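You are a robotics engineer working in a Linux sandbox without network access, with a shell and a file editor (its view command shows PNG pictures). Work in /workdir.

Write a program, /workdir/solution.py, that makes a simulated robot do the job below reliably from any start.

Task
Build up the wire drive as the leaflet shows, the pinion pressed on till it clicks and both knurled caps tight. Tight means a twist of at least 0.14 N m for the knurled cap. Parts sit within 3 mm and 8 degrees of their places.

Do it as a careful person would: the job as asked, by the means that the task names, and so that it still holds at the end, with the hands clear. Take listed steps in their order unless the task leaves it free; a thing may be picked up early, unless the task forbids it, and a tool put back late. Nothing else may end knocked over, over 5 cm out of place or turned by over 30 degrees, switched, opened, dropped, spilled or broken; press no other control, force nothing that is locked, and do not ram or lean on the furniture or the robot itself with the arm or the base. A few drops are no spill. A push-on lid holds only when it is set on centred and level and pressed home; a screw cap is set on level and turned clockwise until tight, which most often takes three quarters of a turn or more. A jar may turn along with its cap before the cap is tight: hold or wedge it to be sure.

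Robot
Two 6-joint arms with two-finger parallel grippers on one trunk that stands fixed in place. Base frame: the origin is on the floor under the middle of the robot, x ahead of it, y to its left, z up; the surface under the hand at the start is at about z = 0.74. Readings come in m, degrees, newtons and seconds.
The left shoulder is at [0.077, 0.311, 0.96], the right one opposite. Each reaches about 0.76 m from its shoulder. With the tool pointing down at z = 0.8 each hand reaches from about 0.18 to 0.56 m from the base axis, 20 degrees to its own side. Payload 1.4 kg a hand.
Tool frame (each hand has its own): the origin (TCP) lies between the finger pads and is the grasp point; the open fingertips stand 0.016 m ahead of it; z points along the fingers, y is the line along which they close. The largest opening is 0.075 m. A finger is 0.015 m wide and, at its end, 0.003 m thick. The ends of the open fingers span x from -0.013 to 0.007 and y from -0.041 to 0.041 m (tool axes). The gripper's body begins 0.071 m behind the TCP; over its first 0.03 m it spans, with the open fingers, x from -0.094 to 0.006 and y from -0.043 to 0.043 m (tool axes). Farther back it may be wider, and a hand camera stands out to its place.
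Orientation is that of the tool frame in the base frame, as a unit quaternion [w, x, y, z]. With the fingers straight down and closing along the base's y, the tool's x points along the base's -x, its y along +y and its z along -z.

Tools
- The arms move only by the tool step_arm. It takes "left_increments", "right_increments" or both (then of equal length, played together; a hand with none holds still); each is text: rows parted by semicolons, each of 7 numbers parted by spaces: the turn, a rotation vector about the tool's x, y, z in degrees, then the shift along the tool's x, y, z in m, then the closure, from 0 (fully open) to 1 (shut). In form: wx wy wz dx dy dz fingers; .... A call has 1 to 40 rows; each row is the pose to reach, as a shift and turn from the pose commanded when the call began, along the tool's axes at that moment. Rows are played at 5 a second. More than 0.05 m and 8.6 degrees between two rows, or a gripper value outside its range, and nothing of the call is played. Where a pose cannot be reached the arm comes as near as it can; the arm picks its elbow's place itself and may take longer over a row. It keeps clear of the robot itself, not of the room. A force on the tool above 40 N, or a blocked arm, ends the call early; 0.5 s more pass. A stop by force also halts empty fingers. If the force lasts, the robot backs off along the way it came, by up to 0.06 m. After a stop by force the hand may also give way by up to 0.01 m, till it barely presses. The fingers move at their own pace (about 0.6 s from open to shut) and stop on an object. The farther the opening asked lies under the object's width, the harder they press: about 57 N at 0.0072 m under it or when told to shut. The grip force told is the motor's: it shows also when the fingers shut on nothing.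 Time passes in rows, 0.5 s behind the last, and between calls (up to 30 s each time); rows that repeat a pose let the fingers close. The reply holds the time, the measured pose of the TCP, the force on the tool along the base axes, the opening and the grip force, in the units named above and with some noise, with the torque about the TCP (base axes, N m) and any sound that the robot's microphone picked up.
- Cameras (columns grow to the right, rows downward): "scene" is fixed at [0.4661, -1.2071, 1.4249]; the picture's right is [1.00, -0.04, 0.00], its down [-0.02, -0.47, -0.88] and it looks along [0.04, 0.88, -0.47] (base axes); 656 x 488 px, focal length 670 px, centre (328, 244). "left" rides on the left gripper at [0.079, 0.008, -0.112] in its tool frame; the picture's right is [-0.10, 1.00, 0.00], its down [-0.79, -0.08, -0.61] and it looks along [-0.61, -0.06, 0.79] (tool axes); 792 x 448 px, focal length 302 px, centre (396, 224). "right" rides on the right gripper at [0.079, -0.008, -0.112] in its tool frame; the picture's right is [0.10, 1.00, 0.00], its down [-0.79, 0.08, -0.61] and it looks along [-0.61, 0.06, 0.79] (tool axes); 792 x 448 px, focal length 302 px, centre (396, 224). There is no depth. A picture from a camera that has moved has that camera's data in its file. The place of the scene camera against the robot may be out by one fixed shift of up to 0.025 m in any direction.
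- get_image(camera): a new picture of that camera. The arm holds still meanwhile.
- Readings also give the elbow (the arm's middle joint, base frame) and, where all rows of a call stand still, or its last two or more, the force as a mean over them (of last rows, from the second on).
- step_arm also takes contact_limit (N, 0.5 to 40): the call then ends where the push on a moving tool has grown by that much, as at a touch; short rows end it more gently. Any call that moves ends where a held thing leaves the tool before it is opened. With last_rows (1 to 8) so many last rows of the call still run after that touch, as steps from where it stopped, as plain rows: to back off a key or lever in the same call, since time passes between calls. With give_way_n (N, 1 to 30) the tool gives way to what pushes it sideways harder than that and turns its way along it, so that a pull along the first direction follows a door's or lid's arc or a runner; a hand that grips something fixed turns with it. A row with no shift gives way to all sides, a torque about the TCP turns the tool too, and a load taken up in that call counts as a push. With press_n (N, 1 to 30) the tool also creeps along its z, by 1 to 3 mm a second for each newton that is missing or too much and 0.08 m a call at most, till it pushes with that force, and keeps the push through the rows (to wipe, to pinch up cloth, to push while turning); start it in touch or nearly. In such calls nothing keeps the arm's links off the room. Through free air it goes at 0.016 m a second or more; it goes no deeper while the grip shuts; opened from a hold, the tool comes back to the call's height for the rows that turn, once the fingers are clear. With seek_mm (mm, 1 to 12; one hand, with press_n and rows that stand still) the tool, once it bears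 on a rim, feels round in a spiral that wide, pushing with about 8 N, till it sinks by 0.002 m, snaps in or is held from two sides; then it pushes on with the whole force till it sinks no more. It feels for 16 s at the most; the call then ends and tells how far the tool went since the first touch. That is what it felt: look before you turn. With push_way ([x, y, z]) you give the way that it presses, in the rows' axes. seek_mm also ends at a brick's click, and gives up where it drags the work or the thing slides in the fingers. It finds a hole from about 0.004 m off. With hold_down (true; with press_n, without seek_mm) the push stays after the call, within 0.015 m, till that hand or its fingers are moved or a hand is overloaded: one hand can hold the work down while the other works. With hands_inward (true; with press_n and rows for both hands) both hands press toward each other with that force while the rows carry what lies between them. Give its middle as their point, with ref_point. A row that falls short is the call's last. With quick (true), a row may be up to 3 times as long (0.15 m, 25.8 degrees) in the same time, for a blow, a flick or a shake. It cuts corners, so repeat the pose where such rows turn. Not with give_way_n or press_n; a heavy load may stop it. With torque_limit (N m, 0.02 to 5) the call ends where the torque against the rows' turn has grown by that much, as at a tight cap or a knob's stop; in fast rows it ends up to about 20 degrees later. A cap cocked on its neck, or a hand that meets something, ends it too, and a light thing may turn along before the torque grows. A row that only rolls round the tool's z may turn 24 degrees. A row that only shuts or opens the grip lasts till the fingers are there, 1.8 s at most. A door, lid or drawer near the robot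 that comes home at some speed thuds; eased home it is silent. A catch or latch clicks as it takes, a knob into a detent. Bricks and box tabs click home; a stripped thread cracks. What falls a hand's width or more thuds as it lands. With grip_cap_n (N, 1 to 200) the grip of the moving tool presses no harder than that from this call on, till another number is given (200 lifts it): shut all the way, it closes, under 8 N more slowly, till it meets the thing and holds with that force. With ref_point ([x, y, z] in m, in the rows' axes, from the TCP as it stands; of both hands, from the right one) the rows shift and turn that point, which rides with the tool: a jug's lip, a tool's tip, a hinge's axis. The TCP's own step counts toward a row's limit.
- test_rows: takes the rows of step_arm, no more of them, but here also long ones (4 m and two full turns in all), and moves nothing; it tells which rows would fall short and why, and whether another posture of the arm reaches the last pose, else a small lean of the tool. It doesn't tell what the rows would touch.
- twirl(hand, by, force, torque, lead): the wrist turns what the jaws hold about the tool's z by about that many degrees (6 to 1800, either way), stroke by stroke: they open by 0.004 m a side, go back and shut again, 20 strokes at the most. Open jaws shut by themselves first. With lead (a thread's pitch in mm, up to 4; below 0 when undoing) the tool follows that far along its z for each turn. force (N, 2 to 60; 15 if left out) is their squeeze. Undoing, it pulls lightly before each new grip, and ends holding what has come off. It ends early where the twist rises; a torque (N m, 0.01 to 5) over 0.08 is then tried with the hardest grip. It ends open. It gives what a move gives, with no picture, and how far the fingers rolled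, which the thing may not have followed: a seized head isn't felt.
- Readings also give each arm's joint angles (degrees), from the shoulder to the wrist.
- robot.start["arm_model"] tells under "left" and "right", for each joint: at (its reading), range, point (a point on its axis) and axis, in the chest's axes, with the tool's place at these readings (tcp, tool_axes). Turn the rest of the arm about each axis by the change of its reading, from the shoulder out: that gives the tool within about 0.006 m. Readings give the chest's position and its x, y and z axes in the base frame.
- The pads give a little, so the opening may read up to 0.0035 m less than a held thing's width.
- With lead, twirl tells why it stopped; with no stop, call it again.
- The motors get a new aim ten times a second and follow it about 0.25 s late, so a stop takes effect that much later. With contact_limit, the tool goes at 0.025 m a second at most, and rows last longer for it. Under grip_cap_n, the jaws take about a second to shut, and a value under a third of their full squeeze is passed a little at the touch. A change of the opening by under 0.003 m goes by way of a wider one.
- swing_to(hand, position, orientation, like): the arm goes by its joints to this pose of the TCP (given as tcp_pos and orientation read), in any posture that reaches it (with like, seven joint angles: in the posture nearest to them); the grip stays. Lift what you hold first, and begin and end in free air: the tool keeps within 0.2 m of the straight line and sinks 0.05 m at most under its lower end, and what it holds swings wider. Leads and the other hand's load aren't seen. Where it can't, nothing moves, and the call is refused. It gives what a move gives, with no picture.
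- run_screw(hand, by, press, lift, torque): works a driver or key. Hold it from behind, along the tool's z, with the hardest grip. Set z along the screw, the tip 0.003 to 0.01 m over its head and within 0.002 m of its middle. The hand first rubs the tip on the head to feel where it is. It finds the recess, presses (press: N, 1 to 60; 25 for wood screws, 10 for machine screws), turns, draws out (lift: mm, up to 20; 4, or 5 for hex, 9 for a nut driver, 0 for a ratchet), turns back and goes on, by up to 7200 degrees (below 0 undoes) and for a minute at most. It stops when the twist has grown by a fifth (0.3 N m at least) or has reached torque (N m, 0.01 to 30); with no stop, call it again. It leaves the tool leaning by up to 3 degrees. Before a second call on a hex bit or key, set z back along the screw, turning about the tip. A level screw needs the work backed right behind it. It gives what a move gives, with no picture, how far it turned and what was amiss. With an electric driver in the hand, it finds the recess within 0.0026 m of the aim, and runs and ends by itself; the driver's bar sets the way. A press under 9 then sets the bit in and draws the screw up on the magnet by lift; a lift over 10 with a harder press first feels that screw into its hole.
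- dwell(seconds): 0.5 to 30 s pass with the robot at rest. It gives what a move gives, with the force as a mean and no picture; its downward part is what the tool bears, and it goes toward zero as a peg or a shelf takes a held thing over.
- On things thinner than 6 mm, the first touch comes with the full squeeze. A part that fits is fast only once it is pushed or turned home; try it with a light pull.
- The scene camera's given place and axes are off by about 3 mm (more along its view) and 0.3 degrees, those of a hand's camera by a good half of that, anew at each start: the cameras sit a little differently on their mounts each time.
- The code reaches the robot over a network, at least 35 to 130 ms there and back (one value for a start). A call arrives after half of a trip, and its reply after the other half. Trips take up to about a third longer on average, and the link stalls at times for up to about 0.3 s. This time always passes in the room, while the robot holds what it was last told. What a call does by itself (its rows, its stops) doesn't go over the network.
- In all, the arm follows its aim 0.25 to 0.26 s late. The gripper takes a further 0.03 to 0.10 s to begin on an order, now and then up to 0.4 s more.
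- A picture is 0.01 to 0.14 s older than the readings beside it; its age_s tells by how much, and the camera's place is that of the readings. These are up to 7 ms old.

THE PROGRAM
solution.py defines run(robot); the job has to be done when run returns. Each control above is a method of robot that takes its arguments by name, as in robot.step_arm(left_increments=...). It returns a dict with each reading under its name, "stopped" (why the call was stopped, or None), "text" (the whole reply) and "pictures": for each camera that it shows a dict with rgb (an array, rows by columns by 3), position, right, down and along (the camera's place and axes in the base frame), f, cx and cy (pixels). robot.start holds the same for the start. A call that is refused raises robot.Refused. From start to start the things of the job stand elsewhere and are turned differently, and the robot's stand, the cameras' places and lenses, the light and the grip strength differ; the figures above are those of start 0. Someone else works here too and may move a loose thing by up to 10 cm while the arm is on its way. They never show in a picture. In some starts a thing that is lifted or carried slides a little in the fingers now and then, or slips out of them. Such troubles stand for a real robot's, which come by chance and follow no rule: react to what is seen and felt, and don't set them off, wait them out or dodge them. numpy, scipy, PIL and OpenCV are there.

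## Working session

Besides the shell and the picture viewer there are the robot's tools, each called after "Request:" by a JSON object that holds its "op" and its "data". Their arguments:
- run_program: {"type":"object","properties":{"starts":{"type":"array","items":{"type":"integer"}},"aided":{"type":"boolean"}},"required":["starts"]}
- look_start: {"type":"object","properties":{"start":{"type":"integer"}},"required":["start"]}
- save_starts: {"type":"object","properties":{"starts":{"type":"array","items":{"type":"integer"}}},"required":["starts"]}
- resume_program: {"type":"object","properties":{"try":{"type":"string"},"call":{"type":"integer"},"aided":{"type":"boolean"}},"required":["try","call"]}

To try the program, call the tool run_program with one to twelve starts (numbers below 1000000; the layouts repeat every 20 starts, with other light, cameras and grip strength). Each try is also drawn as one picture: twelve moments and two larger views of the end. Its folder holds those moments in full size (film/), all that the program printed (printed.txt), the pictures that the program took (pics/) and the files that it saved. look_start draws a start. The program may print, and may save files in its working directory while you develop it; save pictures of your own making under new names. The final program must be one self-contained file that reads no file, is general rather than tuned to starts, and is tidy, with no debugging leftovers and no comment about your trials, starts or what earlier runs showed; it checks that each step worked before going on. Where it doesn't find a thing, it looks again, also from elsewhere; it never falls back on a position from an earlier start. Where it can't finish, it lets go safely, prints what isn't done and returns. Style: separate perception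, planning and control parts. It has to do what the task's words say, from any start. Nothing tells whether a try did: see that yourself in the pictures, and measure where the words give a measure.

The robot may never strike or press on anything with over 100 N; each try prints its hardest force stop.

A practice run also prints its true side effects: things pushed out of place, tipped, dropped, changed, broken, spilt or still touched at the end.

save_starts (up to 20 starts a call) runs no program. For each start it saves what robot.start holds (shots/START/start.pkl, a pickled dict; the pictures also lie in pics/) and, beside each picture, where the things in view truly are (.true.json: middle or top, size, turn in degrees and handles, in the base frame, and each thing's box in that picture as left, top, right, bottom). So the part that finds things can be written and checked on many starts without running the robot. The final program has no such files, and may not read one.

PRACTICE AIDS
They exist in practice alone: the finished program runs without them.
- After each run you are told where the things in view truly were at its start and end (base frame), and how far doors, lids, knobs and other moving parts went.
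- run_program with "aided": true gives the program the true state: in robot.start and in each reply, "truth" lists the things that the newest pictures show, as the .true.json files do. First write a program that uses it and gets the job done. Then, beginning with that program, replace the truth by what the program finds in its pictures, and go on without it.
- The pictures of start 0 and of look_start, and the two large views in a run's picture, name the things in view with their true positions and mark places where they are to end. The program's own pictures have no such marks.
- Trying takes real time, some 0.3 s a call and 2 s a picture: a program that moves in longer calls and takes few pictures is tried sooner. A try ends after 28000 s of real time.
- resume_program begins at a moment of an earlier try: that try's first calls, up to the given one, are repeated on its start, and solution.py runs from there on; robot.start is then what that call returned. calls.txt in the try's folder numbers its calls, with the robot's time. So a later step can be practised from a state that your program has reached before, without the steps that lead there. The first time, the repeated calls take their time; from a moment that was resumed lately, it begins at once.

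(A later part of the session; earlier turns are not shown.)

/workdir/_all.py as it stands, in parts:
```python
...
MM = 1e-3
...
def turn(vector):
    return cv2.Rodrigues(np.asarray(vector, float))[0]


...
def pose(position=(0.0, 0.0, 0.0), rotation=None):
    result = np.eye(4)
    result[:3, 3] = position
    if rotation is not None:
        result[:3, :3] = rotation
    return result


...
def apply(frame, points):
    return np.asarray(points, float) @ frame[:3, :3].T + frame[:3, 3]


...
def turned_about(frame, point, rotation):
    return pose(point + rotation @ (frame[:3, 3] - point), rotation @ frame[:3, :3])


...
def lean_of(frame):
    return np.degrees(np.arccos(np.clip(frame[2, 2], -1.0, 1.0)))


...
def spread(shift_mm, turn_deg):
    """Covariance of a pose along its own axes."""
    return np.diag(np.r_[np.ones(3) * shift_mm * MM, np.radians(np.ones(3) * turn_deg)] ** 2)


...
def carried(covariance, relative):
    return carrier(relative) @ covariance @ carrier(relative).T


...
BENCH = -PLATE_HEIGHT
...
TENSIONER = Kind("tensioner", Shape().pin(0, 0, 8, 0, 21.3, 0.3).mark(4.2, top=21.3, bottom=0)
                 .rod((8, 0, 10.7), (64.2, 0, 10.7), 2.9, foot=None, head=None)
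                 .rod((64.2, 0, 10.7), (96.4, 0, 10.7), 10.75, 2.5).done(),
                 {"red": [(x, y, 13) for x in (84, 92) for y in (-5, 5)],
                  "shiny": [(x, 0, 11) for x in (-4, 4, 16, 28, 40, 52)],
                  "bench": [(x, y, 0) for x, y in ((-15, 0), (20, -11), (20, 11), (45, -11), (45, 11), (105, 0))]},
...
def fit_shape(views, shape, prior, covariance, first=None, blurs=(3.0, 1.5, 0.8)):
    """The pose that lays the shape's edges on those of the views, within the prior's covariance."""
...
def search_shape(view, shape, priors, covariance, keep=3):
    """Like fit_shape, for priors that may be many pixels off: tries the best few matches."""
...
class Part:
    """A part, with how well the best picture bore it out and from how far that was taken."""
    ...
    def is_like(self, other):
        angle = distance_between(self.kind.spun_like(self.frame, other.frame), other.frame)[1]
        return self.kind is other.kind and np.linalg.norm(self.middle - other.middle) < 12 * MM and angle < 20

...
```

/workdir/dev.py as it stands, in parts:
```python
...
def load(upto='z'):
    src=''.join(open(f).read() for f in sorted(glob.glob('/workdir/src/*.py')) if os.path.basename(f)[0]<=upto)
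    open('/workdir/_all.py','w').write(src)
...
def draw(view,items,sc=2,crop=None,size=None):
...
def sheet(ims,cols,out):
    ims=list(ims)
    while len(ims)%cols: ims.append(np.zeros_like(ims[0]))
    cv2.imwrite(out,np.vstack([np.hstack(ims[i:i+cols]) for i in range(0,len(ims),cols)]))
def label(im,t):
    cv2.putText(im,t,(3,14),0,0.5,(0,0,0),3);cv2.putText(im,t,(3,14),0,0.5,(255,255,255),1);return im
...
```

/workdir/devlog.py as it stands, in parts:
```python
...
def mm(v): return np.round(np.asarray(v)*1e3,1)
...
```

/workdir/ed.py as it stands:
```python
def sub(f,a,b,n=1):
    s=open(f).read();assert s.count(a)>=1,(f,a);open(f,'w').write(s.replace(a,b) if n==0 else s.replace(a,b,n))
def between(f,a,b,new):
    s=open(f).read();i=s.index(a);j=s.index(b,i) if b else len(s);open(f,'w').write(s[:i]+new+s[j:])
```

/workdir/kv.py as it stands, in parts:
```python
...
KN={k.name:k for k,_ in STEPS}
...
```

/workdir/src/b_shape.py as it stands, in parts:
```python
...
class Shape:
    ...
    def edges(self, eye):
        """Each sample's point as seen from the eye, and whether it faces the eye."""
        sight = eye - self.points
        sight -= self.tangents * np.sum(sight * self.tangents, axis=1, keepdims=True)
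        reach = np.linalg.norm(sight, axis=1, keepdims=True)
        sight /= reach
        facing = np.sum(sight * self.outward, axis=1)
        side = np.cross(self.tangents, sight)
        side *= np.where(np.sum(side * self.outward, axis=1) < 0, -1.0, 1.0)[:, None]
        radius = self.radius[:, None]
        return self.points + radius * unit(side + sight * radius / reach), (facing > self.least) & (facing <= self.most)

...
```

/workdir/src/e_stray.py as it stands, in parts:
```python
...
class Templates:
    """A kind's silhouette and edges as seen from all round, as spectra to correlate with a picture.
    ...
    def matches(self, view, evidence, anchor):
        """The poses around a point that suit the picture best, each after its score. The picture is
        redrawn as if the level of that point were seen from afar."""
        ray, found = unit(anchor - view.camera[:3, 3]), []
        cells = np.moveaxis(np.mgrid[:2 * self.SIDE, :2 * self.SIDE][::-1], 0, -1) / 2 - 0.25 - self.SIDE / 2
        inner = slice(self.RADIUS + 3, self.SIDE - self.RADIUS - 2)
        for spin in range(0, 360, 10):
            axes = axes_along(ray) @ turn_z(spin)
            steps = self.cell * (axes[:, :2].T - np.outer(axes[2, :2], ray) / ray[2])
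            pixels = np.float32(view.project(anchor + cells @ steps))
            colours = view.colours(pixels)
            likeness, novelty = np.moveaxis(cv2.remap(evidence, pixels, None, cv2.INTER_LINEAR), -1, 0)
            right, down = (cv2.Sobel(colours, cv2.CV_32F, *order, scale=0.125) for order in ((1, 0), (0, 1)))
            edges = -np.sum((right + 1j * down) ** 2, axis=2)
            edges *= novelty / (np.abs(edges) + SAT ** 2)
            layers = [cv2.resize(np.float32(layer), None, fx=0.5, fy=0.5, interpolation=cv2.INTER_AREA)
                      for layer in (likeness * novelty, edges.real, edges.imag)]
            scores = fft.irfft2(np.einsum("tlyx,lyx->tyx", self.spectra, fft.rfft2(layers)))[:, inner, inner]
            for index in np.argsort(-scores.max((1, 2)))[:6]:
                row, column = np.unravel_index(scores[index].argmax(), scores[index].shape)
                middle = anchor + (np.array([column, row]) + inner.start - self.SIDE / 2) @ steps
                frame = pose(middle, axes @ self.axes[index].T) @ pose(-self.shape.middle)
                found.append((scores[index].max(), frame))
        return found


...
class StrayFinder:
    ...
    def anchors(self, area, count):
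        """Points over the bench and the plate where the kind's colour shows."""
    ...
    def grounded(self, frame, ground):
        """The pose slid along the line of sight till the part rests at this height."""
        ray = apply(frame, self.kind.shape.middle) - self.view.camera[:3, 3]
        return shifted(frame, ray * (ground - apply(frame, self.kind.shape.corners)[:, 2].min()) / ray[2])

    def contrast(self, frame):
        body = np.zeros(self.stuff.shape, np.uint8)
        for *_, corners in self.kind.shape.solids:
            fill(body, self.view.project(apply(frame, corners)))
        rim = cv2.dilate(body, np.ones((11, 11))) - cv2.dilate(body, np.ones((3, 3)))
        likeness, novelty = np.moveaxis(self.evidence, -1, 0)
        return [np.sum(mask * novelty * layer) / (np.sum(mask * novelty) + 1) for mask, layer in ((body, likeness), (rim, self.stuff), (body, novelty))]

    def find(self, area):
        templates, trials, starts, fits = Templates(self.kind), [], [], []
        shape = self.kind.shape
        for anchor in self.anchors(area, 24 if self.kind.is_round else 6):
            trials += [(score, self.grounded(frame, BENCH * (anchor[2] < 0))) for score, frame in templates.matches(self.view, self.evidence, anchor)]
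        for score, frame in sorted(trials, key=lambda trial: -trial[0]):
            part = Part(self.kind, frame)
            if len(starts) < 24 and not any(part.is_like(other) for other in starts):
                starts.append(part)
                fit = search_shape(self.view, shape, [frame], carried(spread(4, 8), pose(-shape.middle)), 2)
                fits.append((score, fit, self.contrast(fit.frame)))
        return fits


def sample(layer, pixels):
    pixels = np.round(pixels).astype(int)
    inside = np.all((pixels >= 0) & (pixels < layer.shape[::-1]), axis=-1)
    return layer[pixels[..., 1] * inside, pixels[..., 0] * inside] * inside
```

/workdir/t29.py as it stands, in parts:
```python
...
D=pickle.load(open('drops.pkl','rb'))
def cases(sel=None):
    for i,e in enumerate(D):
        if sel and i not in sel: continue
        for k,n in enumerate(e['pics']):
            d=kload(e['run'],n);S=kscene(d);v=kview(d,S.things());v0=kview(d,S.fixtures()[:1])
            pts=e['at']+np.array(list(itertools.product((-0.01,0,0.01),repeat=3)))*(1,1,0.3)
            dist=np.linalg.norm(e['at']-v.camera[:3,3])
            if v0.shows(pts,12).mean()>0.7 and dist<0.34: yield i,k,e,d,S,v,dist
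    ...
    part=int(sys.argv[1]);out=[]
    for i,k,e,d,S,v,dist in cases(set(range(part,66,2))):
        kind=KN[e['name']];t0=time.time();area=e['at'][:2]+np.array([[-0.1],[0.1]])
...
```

```bash
cd /workdir && cat t3a.out t3b.out | sort -n
```

```text
  sight /= reach
  sight /= reach
/workdir/_all.py:271: RuntimeWarning: invalid value encountered in divide
/workdir/_all.py:271: RuntimeWarning: invalid value encountered in divide
0 0 pinion 180 d0.31 t6.9 first ok 0 best 0 True 0.82
0 1 pinion 180 d0.24 t7.4 first ok 0 best 0 True 0.81
0 2 pinion 180 d0.30 t5.2 first ok 0 best 0 True 0.87
2 1 drive gear 0 d0.24 t9.5 first ok 0 best 4 True 0.87
2 2 drive gear 0 d0.30 t6.4 first ok 0 best 7 True 0.91
3 0 feed roll 180 d0.22 t7.7 first ok 0 best 17 True 0.76
3 1 feed roll 180 d0.24 t5.5 first ok 0 best 1 True 0.71
3 2 feed roll 180 d0.30 t7.5 first ok 0 best 2 True 0.62
4 0 feed roll 0 d0.31 t8.0 first ok 0 best 1 True 0.60
5 1 brass wire guide 90 d0.24 t8.0 first ok 0 best 5 True 0.79
5 2 brass wire guide 90 d0.30 t9.3 first ok 8 best 4 False 0.77
7 1 knurled cap 0 d0.24 t11.0 first ok 0 best 0 True 0.84
7 2 knurled cap 0 d0.30 t9.6 first ok 0 best 0 True 0.86
8 1 inlet pressure arm 90 d0.30 t11.7 first ok 0 best 0 True 0.81
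9 0 outlet pressure arm 90 d0.32 t15.0 first ok 0 best 0 True 0.77
9 1 outlet pressure arm 90 d0.24 t18.4 first ok 0 best 0 True 0.75
9 2 outlet pressure arm 90 d0.30 t17.2 first ok 0 best 12 True 0.83
10 0 tensioner 105 d0.28 t8.5 first ok 4 best 12 True 0.67
10 1 tensioner 105 d0.23 t11.9 first ok 0 best 11 True 0.83
11 0 pinion 111 d0.21 t10.3 first ok 0 best 3 True 0.87
11 1 pinion 111 d0.24 t8.9 first ok 0 best 0 True 0.90
11 2 pinion 111 d0.30 t9.7 first ok 0 best 0 True 0.91
12 0 drive gear 0 d0.21 t5.8 first ok 0 best 2 True 0.80
12 1 drive gear 0 d0.24 t5.4 first ok 0 best 7 True 0.87
12 2 drive gear 0 d0.30 t7.1 first ok 0 best 4 True 0.88
13 1 drive gear 0 d0.29 t7.7 first ok 5 best 9 True 0.83
13 2 drive gear 0 d0.34 t8.3 first ok 10 best 10 True 0.88
14 1 feed roll 0 d0.24 t9.2 first ok 0 best 4 True 0.73
14 2 feed roll 0 d0.30 t7.0 first ok 0 best 3 True 0.75
15 0 brass wire guide 90 d0.18 t10.7 first ok 0 best 0 True 0.94
15 1 brass wire guide 90 d0.24 t11.4 first ok 2 best 7 True 0.79
15 2 brass wire guide 90 d0.30 t10.1 first ok 1 best 14 True 0.78
16 1 knurled cap 0 d0.17 t8.1 first ok 0 best 0 True 0.82
16 2 knurled cap 0 d0.24 t5.5 first ok 0 best 0 True 0.90
16 3 knurled cap 0 d0.30 t5.2 first ok 0 best 0 True 0.92
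17 1 knurled cap 0 d0.24 t6.4 first ok 0 best 0 True 0.85
17 2 knurled cap 0 d0.30 t6.7 first ok 0 best 0 True 0.81
18 1 inlet pressure arm 180 d0.24 t16.5 first ok 0 best 23 True 0.80
18 2 inlet pressure arm 180 d0.30 t11.7 first ok 0 best 0 True 0.78
19 0 outlet pressure arm 122 d0.19 t18.5 first ok 0 best 0 True 0.74
19 1 outlet pressure arm 122 d0.24 t16.8 first ok 3 best 23 True 0.80
19 2 outlet pressure arm 122 d0.30 t16.2 first ok 0 best 7 True 0.78
20 0 tensioner 180 d0.27 t10.2 first ok None best 2 False 0.61
20 1 tensioner 180 d0.17 t12.2 first ok 1 best 2 True 0.76
20 2 tensioner 180 d0.24 t9.3 first ok None best 3 False 0.67
20 3 tensioner 180 d0.30 t6.7 first ok None best 3 False 0.65
21 0 pinion 0 d0.24 t7.9 first ok 0 best 0 True 0.77
21 1 pinion 0 d0.17 t8.0 first ok 1 best 15 True 0.70
21 2 pinion 0 d0.24 t6.9 first ok 0 best 6 True 0.76
21 3 pinion 0 d0.30 t6.5 first ok 2 best 21 True 0.71
22 1 drive gear 7 d0.17 t7.7 first ok 0 best 12 True 0.79
22 2 drive gear 7 d0.24 t6.8 first ok 0 best 10 True 0.78
22 3 drive gear 7 d0.30 t5.6 first ok 0 best 18 True 0.79
23 1 drive gear 0 d0.24 t6.0 first ok 0 best 21 True 0.89
23 2 drive gear 0 d0.30 t5.0 first ok 0 best 0 True 0.85
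24 0 feed roll 20 d0.22 t6.1 first ok 0 best 3 True 0.88
24 1 feed roll 20 d0.24 t4.7 first ok 0 best 21 True 0.72
24 2 feed roll 20 d0.30 t3.9 first ok 0 best 16 True 0.68
25 0 blue wire guide 0 d0.24 t8.4 first ok 2 best 3 True 0.87
25 1 blue wire guide 0 d0.24 t9.3 first ok 1 best 1 True 0.72
25 2 blue wire guide 0 d0.30 t11.0 first ok 0 best 2 True 0.73
26 1 knurled cap 0 d0.17 t6.8 first ok 0 best 0 True 0.80
26 2 knurled cap 0 d0.24 t5.9 first ok 0 best 0 True 0.93
26 3 knurled cap 0 d0.30 t5.9 first ok 0 best 0 True 0.92
27 1 knurled cap 0 d0.24 t13.4 first ok 9 best 9 True 0.87
27 2 knurled cap 0 d0.30 t14.9 first ok 0 best 0 True 0.86
28 0 inlet pressure arm 49 d0.34 t13.6 first ok 0 best 10 True 0.76
28 1 inlet pressure arm 49 d0.30 t15.1 first ok 0 best 0 True 0.79
29 1 outlet pressure arm 0 d0.30 t13.7 first ok 0 best 0 True 0.78
30 1 tensioner 17 d0.17 t7.7 first ok 3 best 3 True 0.80
30 2 tensioner 17 d0.24 t6.8 first ok 5 best 7 True 0.80
30 3 tensioner 17 d0.30 t6.6 first ok None best 8 False 0.65
31 0 tensioner 90 d0.28 t8.2 first ok None best 10 False 0.67
31 1 tensioner 90 d0.24 t9.2 first ok None best 11 False 0.64
31 2 tensioner 90 d0.30 t7.6 first ok None best 22 False 0.69
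32 1 pinion 0 d0.24 t5.5 first ok 0 best 0 True 0.71
32 2 pinion 0 d0.30 t6.6 first ok 0 best 0 True 0.72
33 1 drive gear 0 d0.17 t8.7 first ok 0 best 7 True 0.82
33 2 drive gear 0 d0.24 t8.3 first ok 0 best 8 True 0.84
33 3 drive gear 0 d0.30 t8.1 first ok 0 best 9 True 0.83
34 1 drive gear 14 d0.26 t7.0 first ok 0 best 0 True 0.90
35 0 feed roll 0 d0.18 t8.3 first ok 0 best 1 True 0.85
35 1 feed roll 0 d0.24 t5.2 first ok 0 best 1 True 0.83
35 2 feed roll 0 d0.30 t6.8 first ok 0 best 15 True 0.71
36 1 feed roll 0 d0.19 t7.5 first ok 2 best 16 True 0.79
36 2 feed roll 0 d0.24 t4.5 first ok 0 best 6 True 0.83
36 3 feed roll 0 d0.32 t5.6 first ok 2 best 20 True 0.58
37 0 brass wire guide 90 d0.19 t12.9 first ok 0 best 5 True 0.87
37 1 brass wire guide 90 d0.17 t12.1 first ok 4 best 4 True 0.94
37 2 brass wire guide 90 d0.24 t12.7 first ok 0 best 10 True 0.88
37 3 brass wire guide 90 d0.30 t11.2 first ok 1 best 21 True 0.88
38 1 knurled cap 90 d0.24 t9.8 first ok 0 best 16 True 0.83
38 2 knurled cap 90 d0.30 t10.0 first ok 0 best 0 True 0.86
39 1 knurled cap 0 d0.24 t16.0 first ok 0 best 0 True 0.90
39 2 knurled cap 0 d0.30 t12.0 first ok 0 best 0 True 0.95
40 1 inlet pressure arm 0 d0.25 t22.9 first ok 2 best 2 True 0.84
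42 1 tensioner 105 d0.17 t12.0 first ok None best 22 False 0.52
42 2 tensioner 105 d0.24 t9.9 first ok 14 best 14 True 0.92
42 3 tensioner 105 d0.30 t7.6 first ok 8 best 11 True 0.72
43 0 tensioner 45 d0.26 t10.5 first ok 10 best 10 True 0.88
43 1 tensioner 45 d0.17 t13.0 first ok 17 best 20 True 0.77
43 2 tensioner 45 d0.24 t11.2 first ok 12 best 12 True 0.86
43 3 tensioner 45 d0.30 t12.4 first ok 7 best 7 True 0.88
44 1 drive gear 0 d0.17 t6.6 first ok 0 best 8 True 0.74
44 2 drive gear 0 d0.24 t5.3 first ok 0 best 11 True 0.74
44 3 drive gear 0 d0.30 t4.2 first ok 0 best 6 True 0.75
45 0 feed roll 0 d0.20 t7.3 first ok 0 best 4 True 0.81
45 2 feed roll 0 d0.30 t6.2 first ok 0 best 5 True 0.58
46 1 feed roll 0 d0.24 t7.6 first ok 0 best 9 True 0.68
46 2 feed roll 0 d0.30 t6.4 first ok 0 best 14 False 0.66
47 1 brass wire guide 0 d0.17 t10.3 first ok 15 best 15 True 0.85
47 2 brass wire guide 0 d0.24 t18.8 first ok 0 best 1 True 0.88
47 3 brass wire guide 0 d0.30 t10.4 first ok 0 best 0 True 0.87
48 1 knurled cap 0 d0.17 t6.5 first ok 0 best 0 True 0.85
48 2 knurled cap 0 d0.24 t4.1 first ok 0 best 0 True 0.89
48 3 knurled cap 0 d0.30 t6.0 first ok 0 best 0 True 0.91
49 1 knurled cap 180 d0.23 t7.1 first ok 1 best 1 True 0.93
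50 0 inlet pressure arm 122 d0.33 t12.3 first ok 0 best 7 True 0.77
52 1 tensioner 0 d0.17 t11.4 first ok None best 8 False 0.49
52 2 tensioner 0 d0.24 t8.7 first ok None best 6 False 0.57
52 3 tensioner 0 d0.30 t7.3 first ok 4 best 4 True 0.75
54 1 pinion 111 d0.17 t6.4 first ok 0 best 2 True 0.82
54 2 pinion 111 d0.24 t11.6 first ok 0 best 0 True 0.69
54 3 pinion 111 d0.30 t7.7 first ok 0 best 1 True 0.81
56 1 drive gear 0 d0.24 t10.0 first ok 0 best 7 True 0.86
56 2 drive gear 0 d0.30 t10.1 first ok 0 best 9 True 0.90
60 1 knurled cap 180 d0.17 t8.0 first ok 0 best 0 True 0.81
60 2 knurled cap 180 d0.24 t6.5 first ok 0 best 0 True 0.90
60 3 knurled cap 180 d0.30 t5.3 first ok 0 best 0 True 0.93
62 1 inlet pressure arm 180 d0.17 t17.7 first ok 0 best 1 True 0.73
62 2 inlet pressure arm 180 d0.24 t29.7 first ok 0 best 1 True 0.63
62 3 inlet pressure arm 180 d0.30 t13.1 first ok 0 best 4 True 0.71
```

```bash
cd /workdir && sleep 60; cat > t30.py <<'E'
from t29 import *
R={(r[0],r[1]):r for p in (0,1) for r in pickle.load(open(f'st{p}.pkl','rb'))}
want=[tuple(map(int,a.split(':'))) for a in sys.argv[1:]];ims=[]
for i,k,e,d,S,v,dist in cases({w[0] for w in want}):
    if (i,k) not in want: continue
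    r=R[i,k];m=[c*(s-0.45) for _,f,s,c,_ in r[3]];b=int(np.argmax(m));f=r[3][b][1];kind=KN[e['name']]
    ims.append(label(draw(v,[(kind.shape,f)],3,'first',(400,300)),f"{i}:{k} {e['tilt']} got {lean_of(f):.0f} {mm(apply(f,kind.shape.middle)-e['at'])} {r[3][b][2]:.2f}"))
sheet(ims,4,'v/a.png')
E
cat t3a.out t3b.out | sort -n | grep False;  export OMP_NUM_THREADS=1; python t30.py 5:2 20:0 20:2 20:3 30:3 31:0 31:1 31:2 42:1 46:2 52:1 52:2
```

```text
5 2 brass wire guide 90 d0.30 t9.3 first ok 8 best 4 False 0.77
20 0 tensioner 180 d0.27 t10.2 first ok None best 2 False 0.61
20 2 tensioner 180 d0.24 t9.3 first ok None best 3 False 0.67
20 3 tensioner 180 d0.30 t6.7 first ok None best 3 False 0.65
30 3 tensioner 17 d0.30 t6.6 first ok None best 8 False 0.65
31 0 tensioner 90 d0.28 t8.2 first ok None best 10 False 0.67
31 1 tensioner 90 d0.24 t9.2 first ok None best 11 False 0.64
31 2 tensioner 90 d0.30 t7.6 first ok None best 22 False 0.69
42 1 tensioner 105 d0.17 t12.0 first ok None best 22 False 0.52
46 2 feed roll 0 d0.30 t6.4 first ok 0 best 14 False 0.66
52 1 tensioner 0 d0.17 t11.4 first ok None best 8 False 0.49
52 2 tensioner 0 d0.24 t8.7 first ok None best 6 False 0.57
53 0 tensioner 0 d0.32 t10.1 first ok None best 12 False 0.75
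53 1 tensioner 0 d0.26 t10.8 first ok None best 21 False 0.65
53 2 tensioner 0 d0.32 t8.4 first ok None best 16 False 0.87
64 0 tensioner 75 d0.28 t7.8 first ok None best 3 False 0.61
64 1 tensioner 75 d0.17 t12.9 first ok None best 20 False 0.48
64 3 tensioner 75 d0.30 t6.8 first ok None best 4 False 0.77Traceback (most recent call last):
  File "/workdir/t30.py", line 2, in <module>
    R={(r[0],r[1]):r for p in (0,1) for r in pickle.load(open(f'st{p}.pkl','rb'))}
                                                         ~~~~^^^^^^^^^^^^^^^^^^^
FileNotFoundError: [Errno 2] No such file or directory: 'st1.pkl'
```

View /workdir/v/a.png

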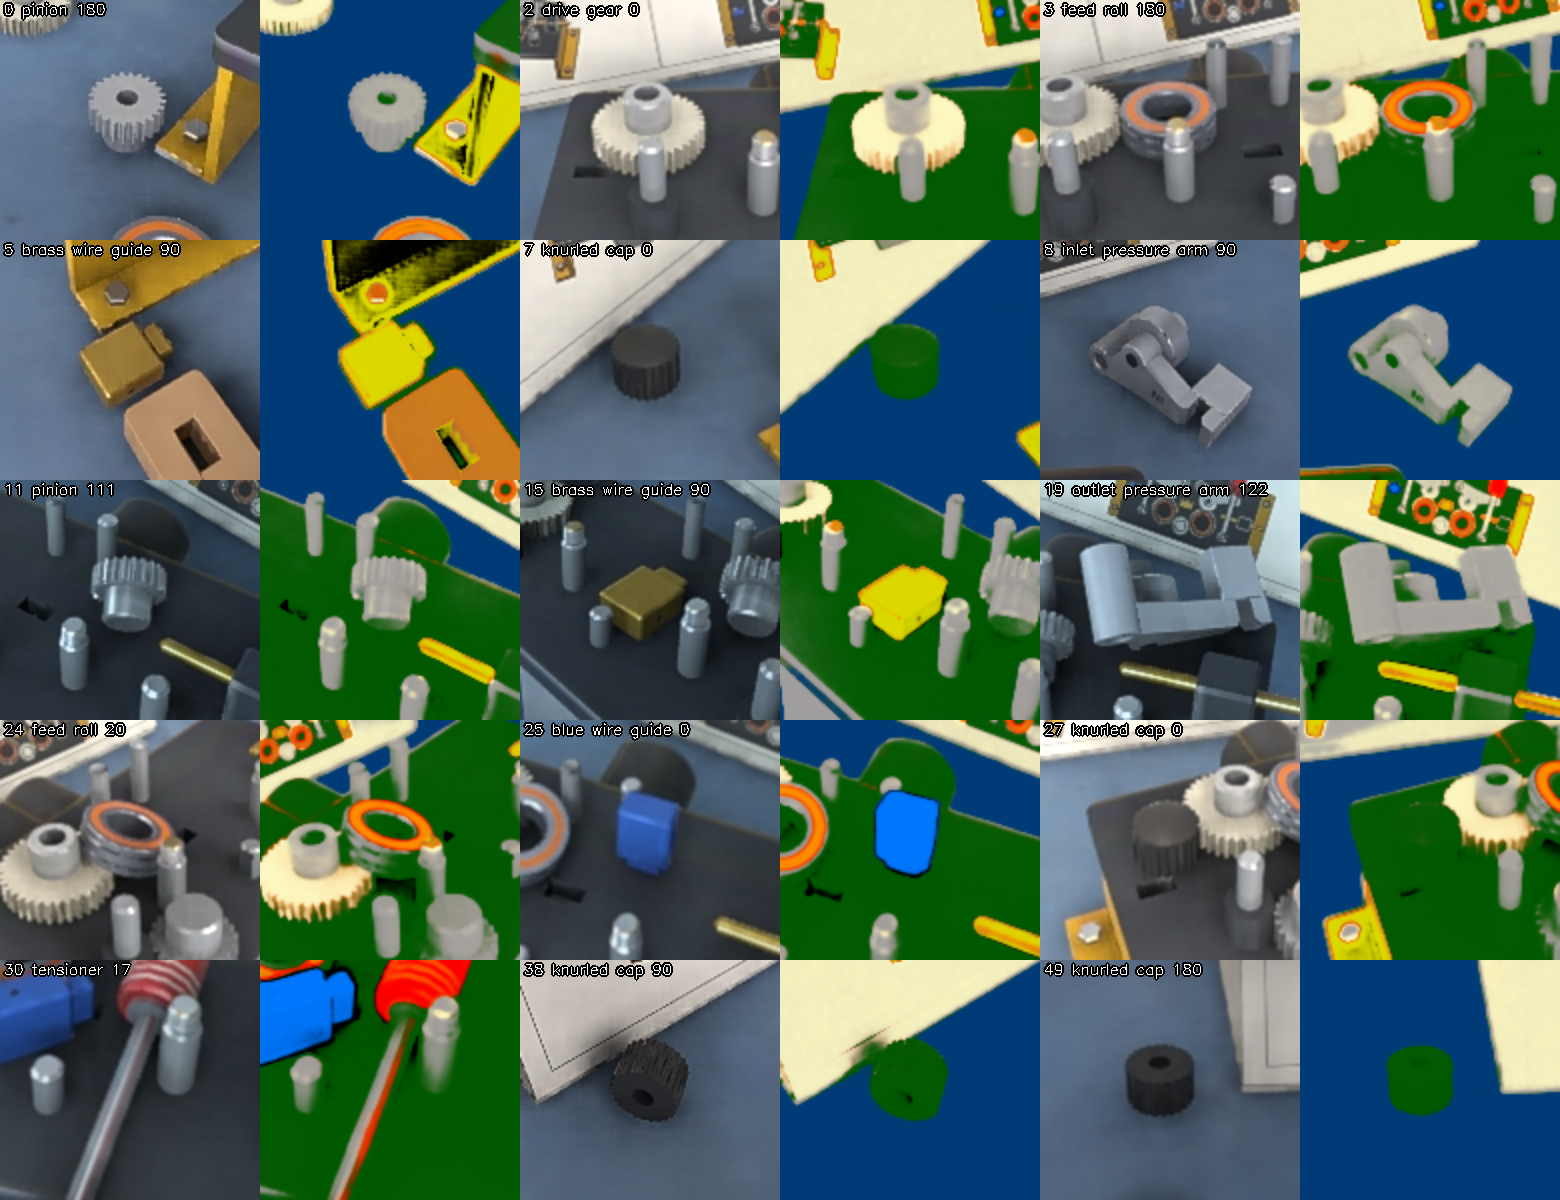

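```bash
cd /workdir && while [ ! -f st1.pkl ]; do sleep 3; done; export OMP_NUM_THREADS=1; python t30.py 5:2 20:0 20:2 20:3 30:3 31:0 31:1 31:2 42:1 46:2 52:1 52:2 53:0 53:1 64:0 64:1
```

```text
(no output)
```

View /workdir/v/a.png

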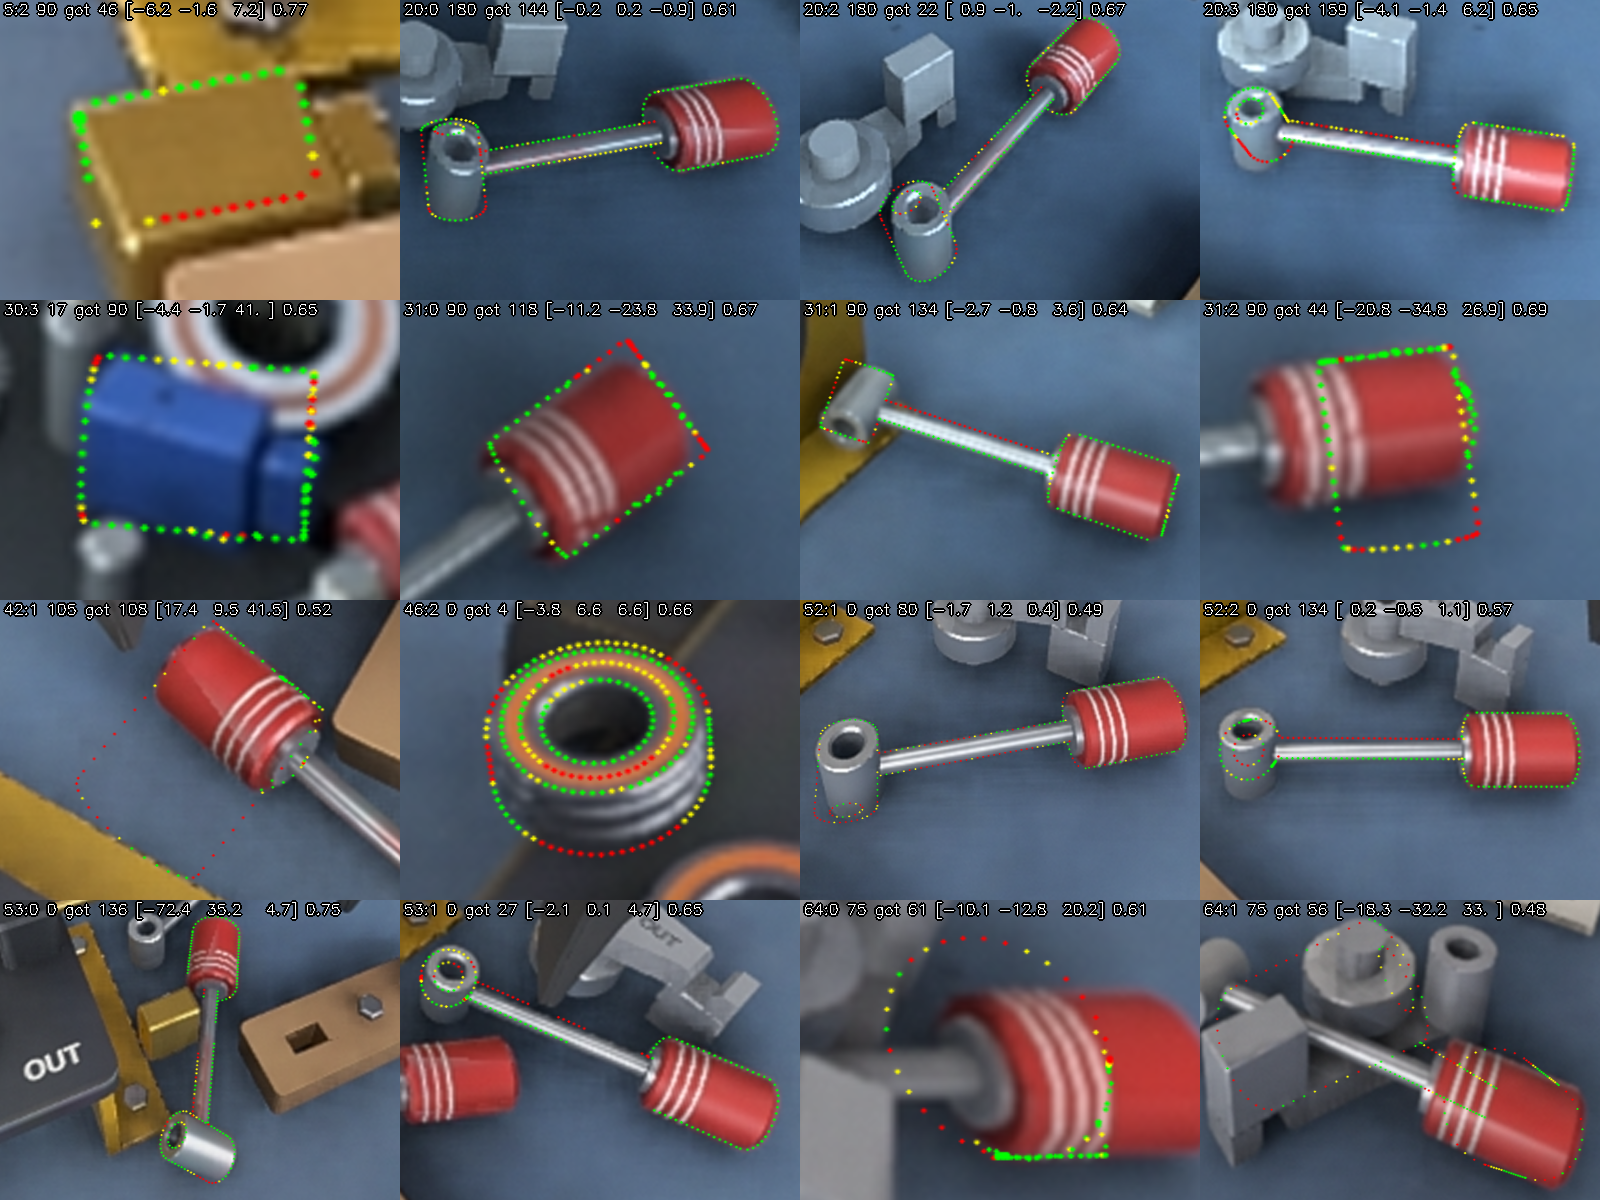

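```bash
cd /workdir && PYTHONPATH=. python - <<'E'
from ed import *
between('src/e_stray.py','    def find(self, area):','def sample','''    def refined(self, frame):
        shape = self.kind.shape
        return search_shape(self.view, shape, [frame], carried(spread(4, 8), pose(-shape.middle)), 2)

    def find(self, area):
        templates, trials, starts, fits = Templates(self.kind), [], [], []
        shape = self.kind.shape
        for anchor in self.anchors(area, 16 if self.kind.is_round else 5):
            trials += [(score, self.grounded(frame, BENCH * (anchor[2] < 0))) for score, frame in templates.matches(self.view, self.evidence, anchor)]
        for score, frame in sorted(trials, key=lambda trial: -trial[0]):
            part = Part(self.kind, frame)
            if len(starts) < 20 and not any(part.is_like(other) for other in starts):
                starts.append(part)
                fit = self.refined(frame)
                fits.append((score, fit, self.contrast(fit.frame)))
        if fits:
            best = max(fits, key=lambda f: f[1].count * (f[1].score - 0.45))[1].frame
            for angle in range(15, 360, 15) if self.kind is TENSIONER else ():
                frame = turned_about(best, apply(best, shape.middle), turn(best[:3, 0] * np.radians(angle)))
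                fit = fit_shape([self.view], shape, frame, carried(spread(4, 8), pose(-shape.middle)))
                fits.append((0, fit, self.contrast(fit.frame)))
        return fits


''')
sub('src/e_stray.py','''            for index in np.argsort(-scores.max((1, 2)))[:6]:
''','''            ups = axes[2] @ np.transpose(self.axes, (0, 2, 1))
            is_low = ((self.shape.middle - self.shape.corners) @ ups.T).max(0) < 30 * MM
            for index in np.argsort(-scores.max((1, 2)) * is_low)[:5]:
''')
sub('src/b_shape.py','reach = np.linalg.norm(sight, axis=1, keepdims=True)','reach = np.linalg.norm(sight, axis=1, keepdims=True) + 1e-9')
sub('t29.py',"cases(set(range(part,66,2)))","cases(set(i for i in range(part,66,2) if len(sys.argv)<3 or sys.argv[2] in D[i]['name']))")
E
cp st0.pkl st0a.pkl; cp st1.pkl st1a.pkl
export OMP_NUM_THREADS=1 OPENBLAS_NUM_THREADS=1; python -c "import kv"; (python t29.py 0 tens > t3a.out 2>&1 & sleep 3; python t29.py 1 tens > t3b.out 2>&1; wait); cat t3a.out t3b.out | sort -n
```

```text
10 0 tensioner 105 d0.28 t5.8 first ok 0 best 42 True 0.67
10 1 tensioner 105 d0.23 t8.0 first ok 0 best 1 True 0.83
20 0 tensioner 180 d0.27 t6.6 first ok 5 best 32 True 0.72
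20 1 tensioner 180 d0.17 t7.0 first ok 0 best 1 True 0.76
20 2 tensioner 180 d0.24 t8.0 first ok 4 best 30 True 0.75
20 3 tensioner 180 d0.30 t5.4 first ok 29 best 30 True 0.71
30 1 tensioner 17 d0.17 t5.6 first ok 0 best 20 True 0.82
30 2 tensioner 17 d0.24 t6.5 first ok 0 best 31 True 0.82
30 3 tensioner 17 d0.30 t5.3 first ok 20 best 42 True 0.69
31 0 tensioner 90 d0.28 t7.0 first ok 2 best 31 False 0.67
31 1 tensioner 90 d0.24 t5.4 first ok 27 best 40 True 0.70
31 2 tensioner 90 d0.30 t5.5 first ok 2 best 3 True 0.78
42 1 tensioner 105 d0.17 t8.2 first ok 1 best 32 True 0.72
42 2 tensioner 105 d0.24 t7.4 first ok 0 best 42 True 0.92
42 3 tensioner 105 d0.30 t7.5 first ok 1 best 3 True 0.72
43 0 tensioner 45 d0.26 t7.6 first ok 0 best 30 True 0.88
43 1 tensioner 45 d0.17 t7.4 first ok 1 best 11 True 0.77
43 2 tensioner 45 d0.24 t6.9 first ok 0 best 16 True 0.86
43 3 tensioner 45 d0.30 t9.8 first ok 1 best 1 True 0.88
52 1 tensioner 0 d0.17 t6.8 first ok 12 best 31 False 0.61
52 2 tensioner 0 d0.24 t6.2 first ok 19 best 30 False 0.62
52 3 tensioner 0 d0.30 t6.0 first ok 0 best 30 True 0.76
53 0 tensioner 0 d0.32 t9.1 first ok 3 best 42 False 0.79
53 1 tensioner 0 d0.26 t8.1 first ok 11 best 42 True 0.72
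53 2 tensioner 0 d0.32 t8.3 first ok 3 best 3 True 0.77
64 0 tensioner 75 d0.28 t5.5 first ok 0 best 32 True 0.87
64 1 tensioner 75 d0.17 t7.7 first ok 0 best 1 True 0.72
64 2 tensioner 75 d0.24 t5.7 first ok 0 best 1 True 0.80
64 3 tensioner 75 d0.30 t5.7 first ok 4 best 31 True 0.76
65 0 tensioner 105 d0.27 t8.3 first ok 0 best 31 True 0.78
65 1 tensioner 105 d0.17 t8.6 first ok 1 best 31 True 0.84
65 2 tensioner 105 d0.24 t6.8 first ok 0 best 1 True 0.85
65 3 tensioner 105 d0.30 t7.1 first ok 0 best 0 True 0.83
```

```bash
cd /workdir && cat > t31.py <<'E'
from t29 import *
R=[r for p in (0,1) for r in pickle.load(open(f'st{p}a.pkl','rb'))]
import collections
T=collections.defaultdict(list);F=collections.defaultdict(list)
for i,k,dist,fits,ok in R:
    e=D[i];kind=KN[e['name']]
    good=[f for f,o in zip(fits,ok) if o]
    if good:
        g=max(good,key=lambda f:f[3]*(f[2]-0.45));T[e['name']].append((g[2],g[3],g[4][0],g[4][1],np.linalg.norm(apply(g[1],kind.shape.middle)-e['at'])*1e3,dist))
    for f in fits:
        if np.linalg.norm((apply(f[1],kind.shape.middle)-e['at']))>0.025 and f[2]>0.5: F[e['name']].append((f[2],f[3],f[4][0],f[4][1],i,k))
np.set_printoptions(precision=2)
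for n in T:
    a=np.array(T[n]);print(n,'min',a.min(0),'med',np.median(a,0),'max',a.max(0))
    for f in sorted(F[n],key=lambda f:-f[0]*(f[2]-f[3]))[:3]: print('     false',np.array(f))
E
python t31.py
```

```text
pinion min [ 0.69 42.25  0.55  0.    0.41  0.17] med [ 0.81 58.55  0.77  0.05  1.34  0.24] max [ 0.91 97.16  0.86  0.11  4.55  0.31]
     false [ 0.82 28.71  0.55  0.14 32.    1.  ]
     false [ 0.57 71.69  0.61  0.07  0.    0.  ]
     false [ 0.55 71.43  0.61  0.08  0.    0.  ]
drive gear min [ 0.74 72.35  0.6   0.    0.87  0.17] med [ 0.84 97.05  0.76  0.    5.23  0.24] max [  0.93 156.83   0.92   0.19   8.45   0.34]
     false [ 0.94 53.34  0.82  0.   13.    1.  ]
     false [ 0.89 62.36  0.83  0.   13.    2.  ]
     false [ 0.92 43.69  0.74  0.   13.    2.  ]
feed roll min [ 0.58 90.62  0.36  0.    0.21  0.18] med [  0.74 140.54   0.41   0.01   3.92   0.24] max [  0.88 228.2    0.52   0.03   8.05   0.32]
     false [ 0.61 47.16  0.47  0.05 24.    1.  ]
     false [  0.52 112.53   0.53   0.06  57.     1.  ]
     false [  0.52 112.52   0.53   0.06  57.     1.  ]
inlet pressure arm min [  0.63 108.41   0.71   0.     0.8    0.17] med [  0.78 192.85   0.78   0.     1.72   0.3 ] max [  0.84 275.2    0.85   0.16   2.87   0.34]
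     false [  0.67 133.97   0.57   0.12  28.     1.  ]
     false [  0.65 117.08   0.57   0.13  28.     1.  ]
     false [  0.51 126.26   0.69   0.14   8.     1.  ]
tensioner min [  0.67 102.21   0.5    0.     0.25   0.17] med [  0.8  141.5    0.65   0.     2.06   0.24] max [  0.92 190.68   0.72   0.08   7.01   0.3 ]
     false [ 0.85 51.48  0.83  0.06 53.    2.  ]
     false [ 0.8  56.45  0.84  0.02 42.    3.  ]
     false [ 0.8  56.94  0.84  0.02 53.    2.  ]
knurled cap min [ 0.8  37.49  0.72  0.    0.55  0.17] med [ 0.88 66.39  0.89  0.    1.3   0.24] max [  0.95 109.4    0.96   0.79   3.16   0.3 ]
     false [ 0.68 58.97  0.85  0.41 27.    2.  ]
     false [ 0.6  50.65  0.92  0.59 27.    2.  ]
     false [ 0.63 75.95  0.87  0.57 27.    1.  ]
brass wire guide min [ 0.69 22.34  0.77  0.    0.39  0.17] med [ 0.85 57.52  0.83  0.02  2.03  0.24] max [ 0.94 93.59  0.88  0.15  7.52  0.3 ]
outlet pressure arm min [  0.72 169.47   0.75   0.     0.23   0.17] med [  0.78 199.35   0.8    0.04   1.93   0.3 ] max [  0.83 326.07   0.87   0.06   4.38   0.32]
     false [ 0.77 16.8   0.74  0.26 19.    1.  ]
     false [ 0.55 86.09  0.76  0.16 19.    2.  ]
     false [ 0.7   4.94  0.72  0.28 19.    2.  ]
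blue wire guide min [ 0.72 46.43  0.89  0.    1.05  0.24] med [ 0.73 65.57  0.95  0.01  1.25  0.24] max [ 0.87 73.92  0.95  0.02  2.37  0.3 ]
```

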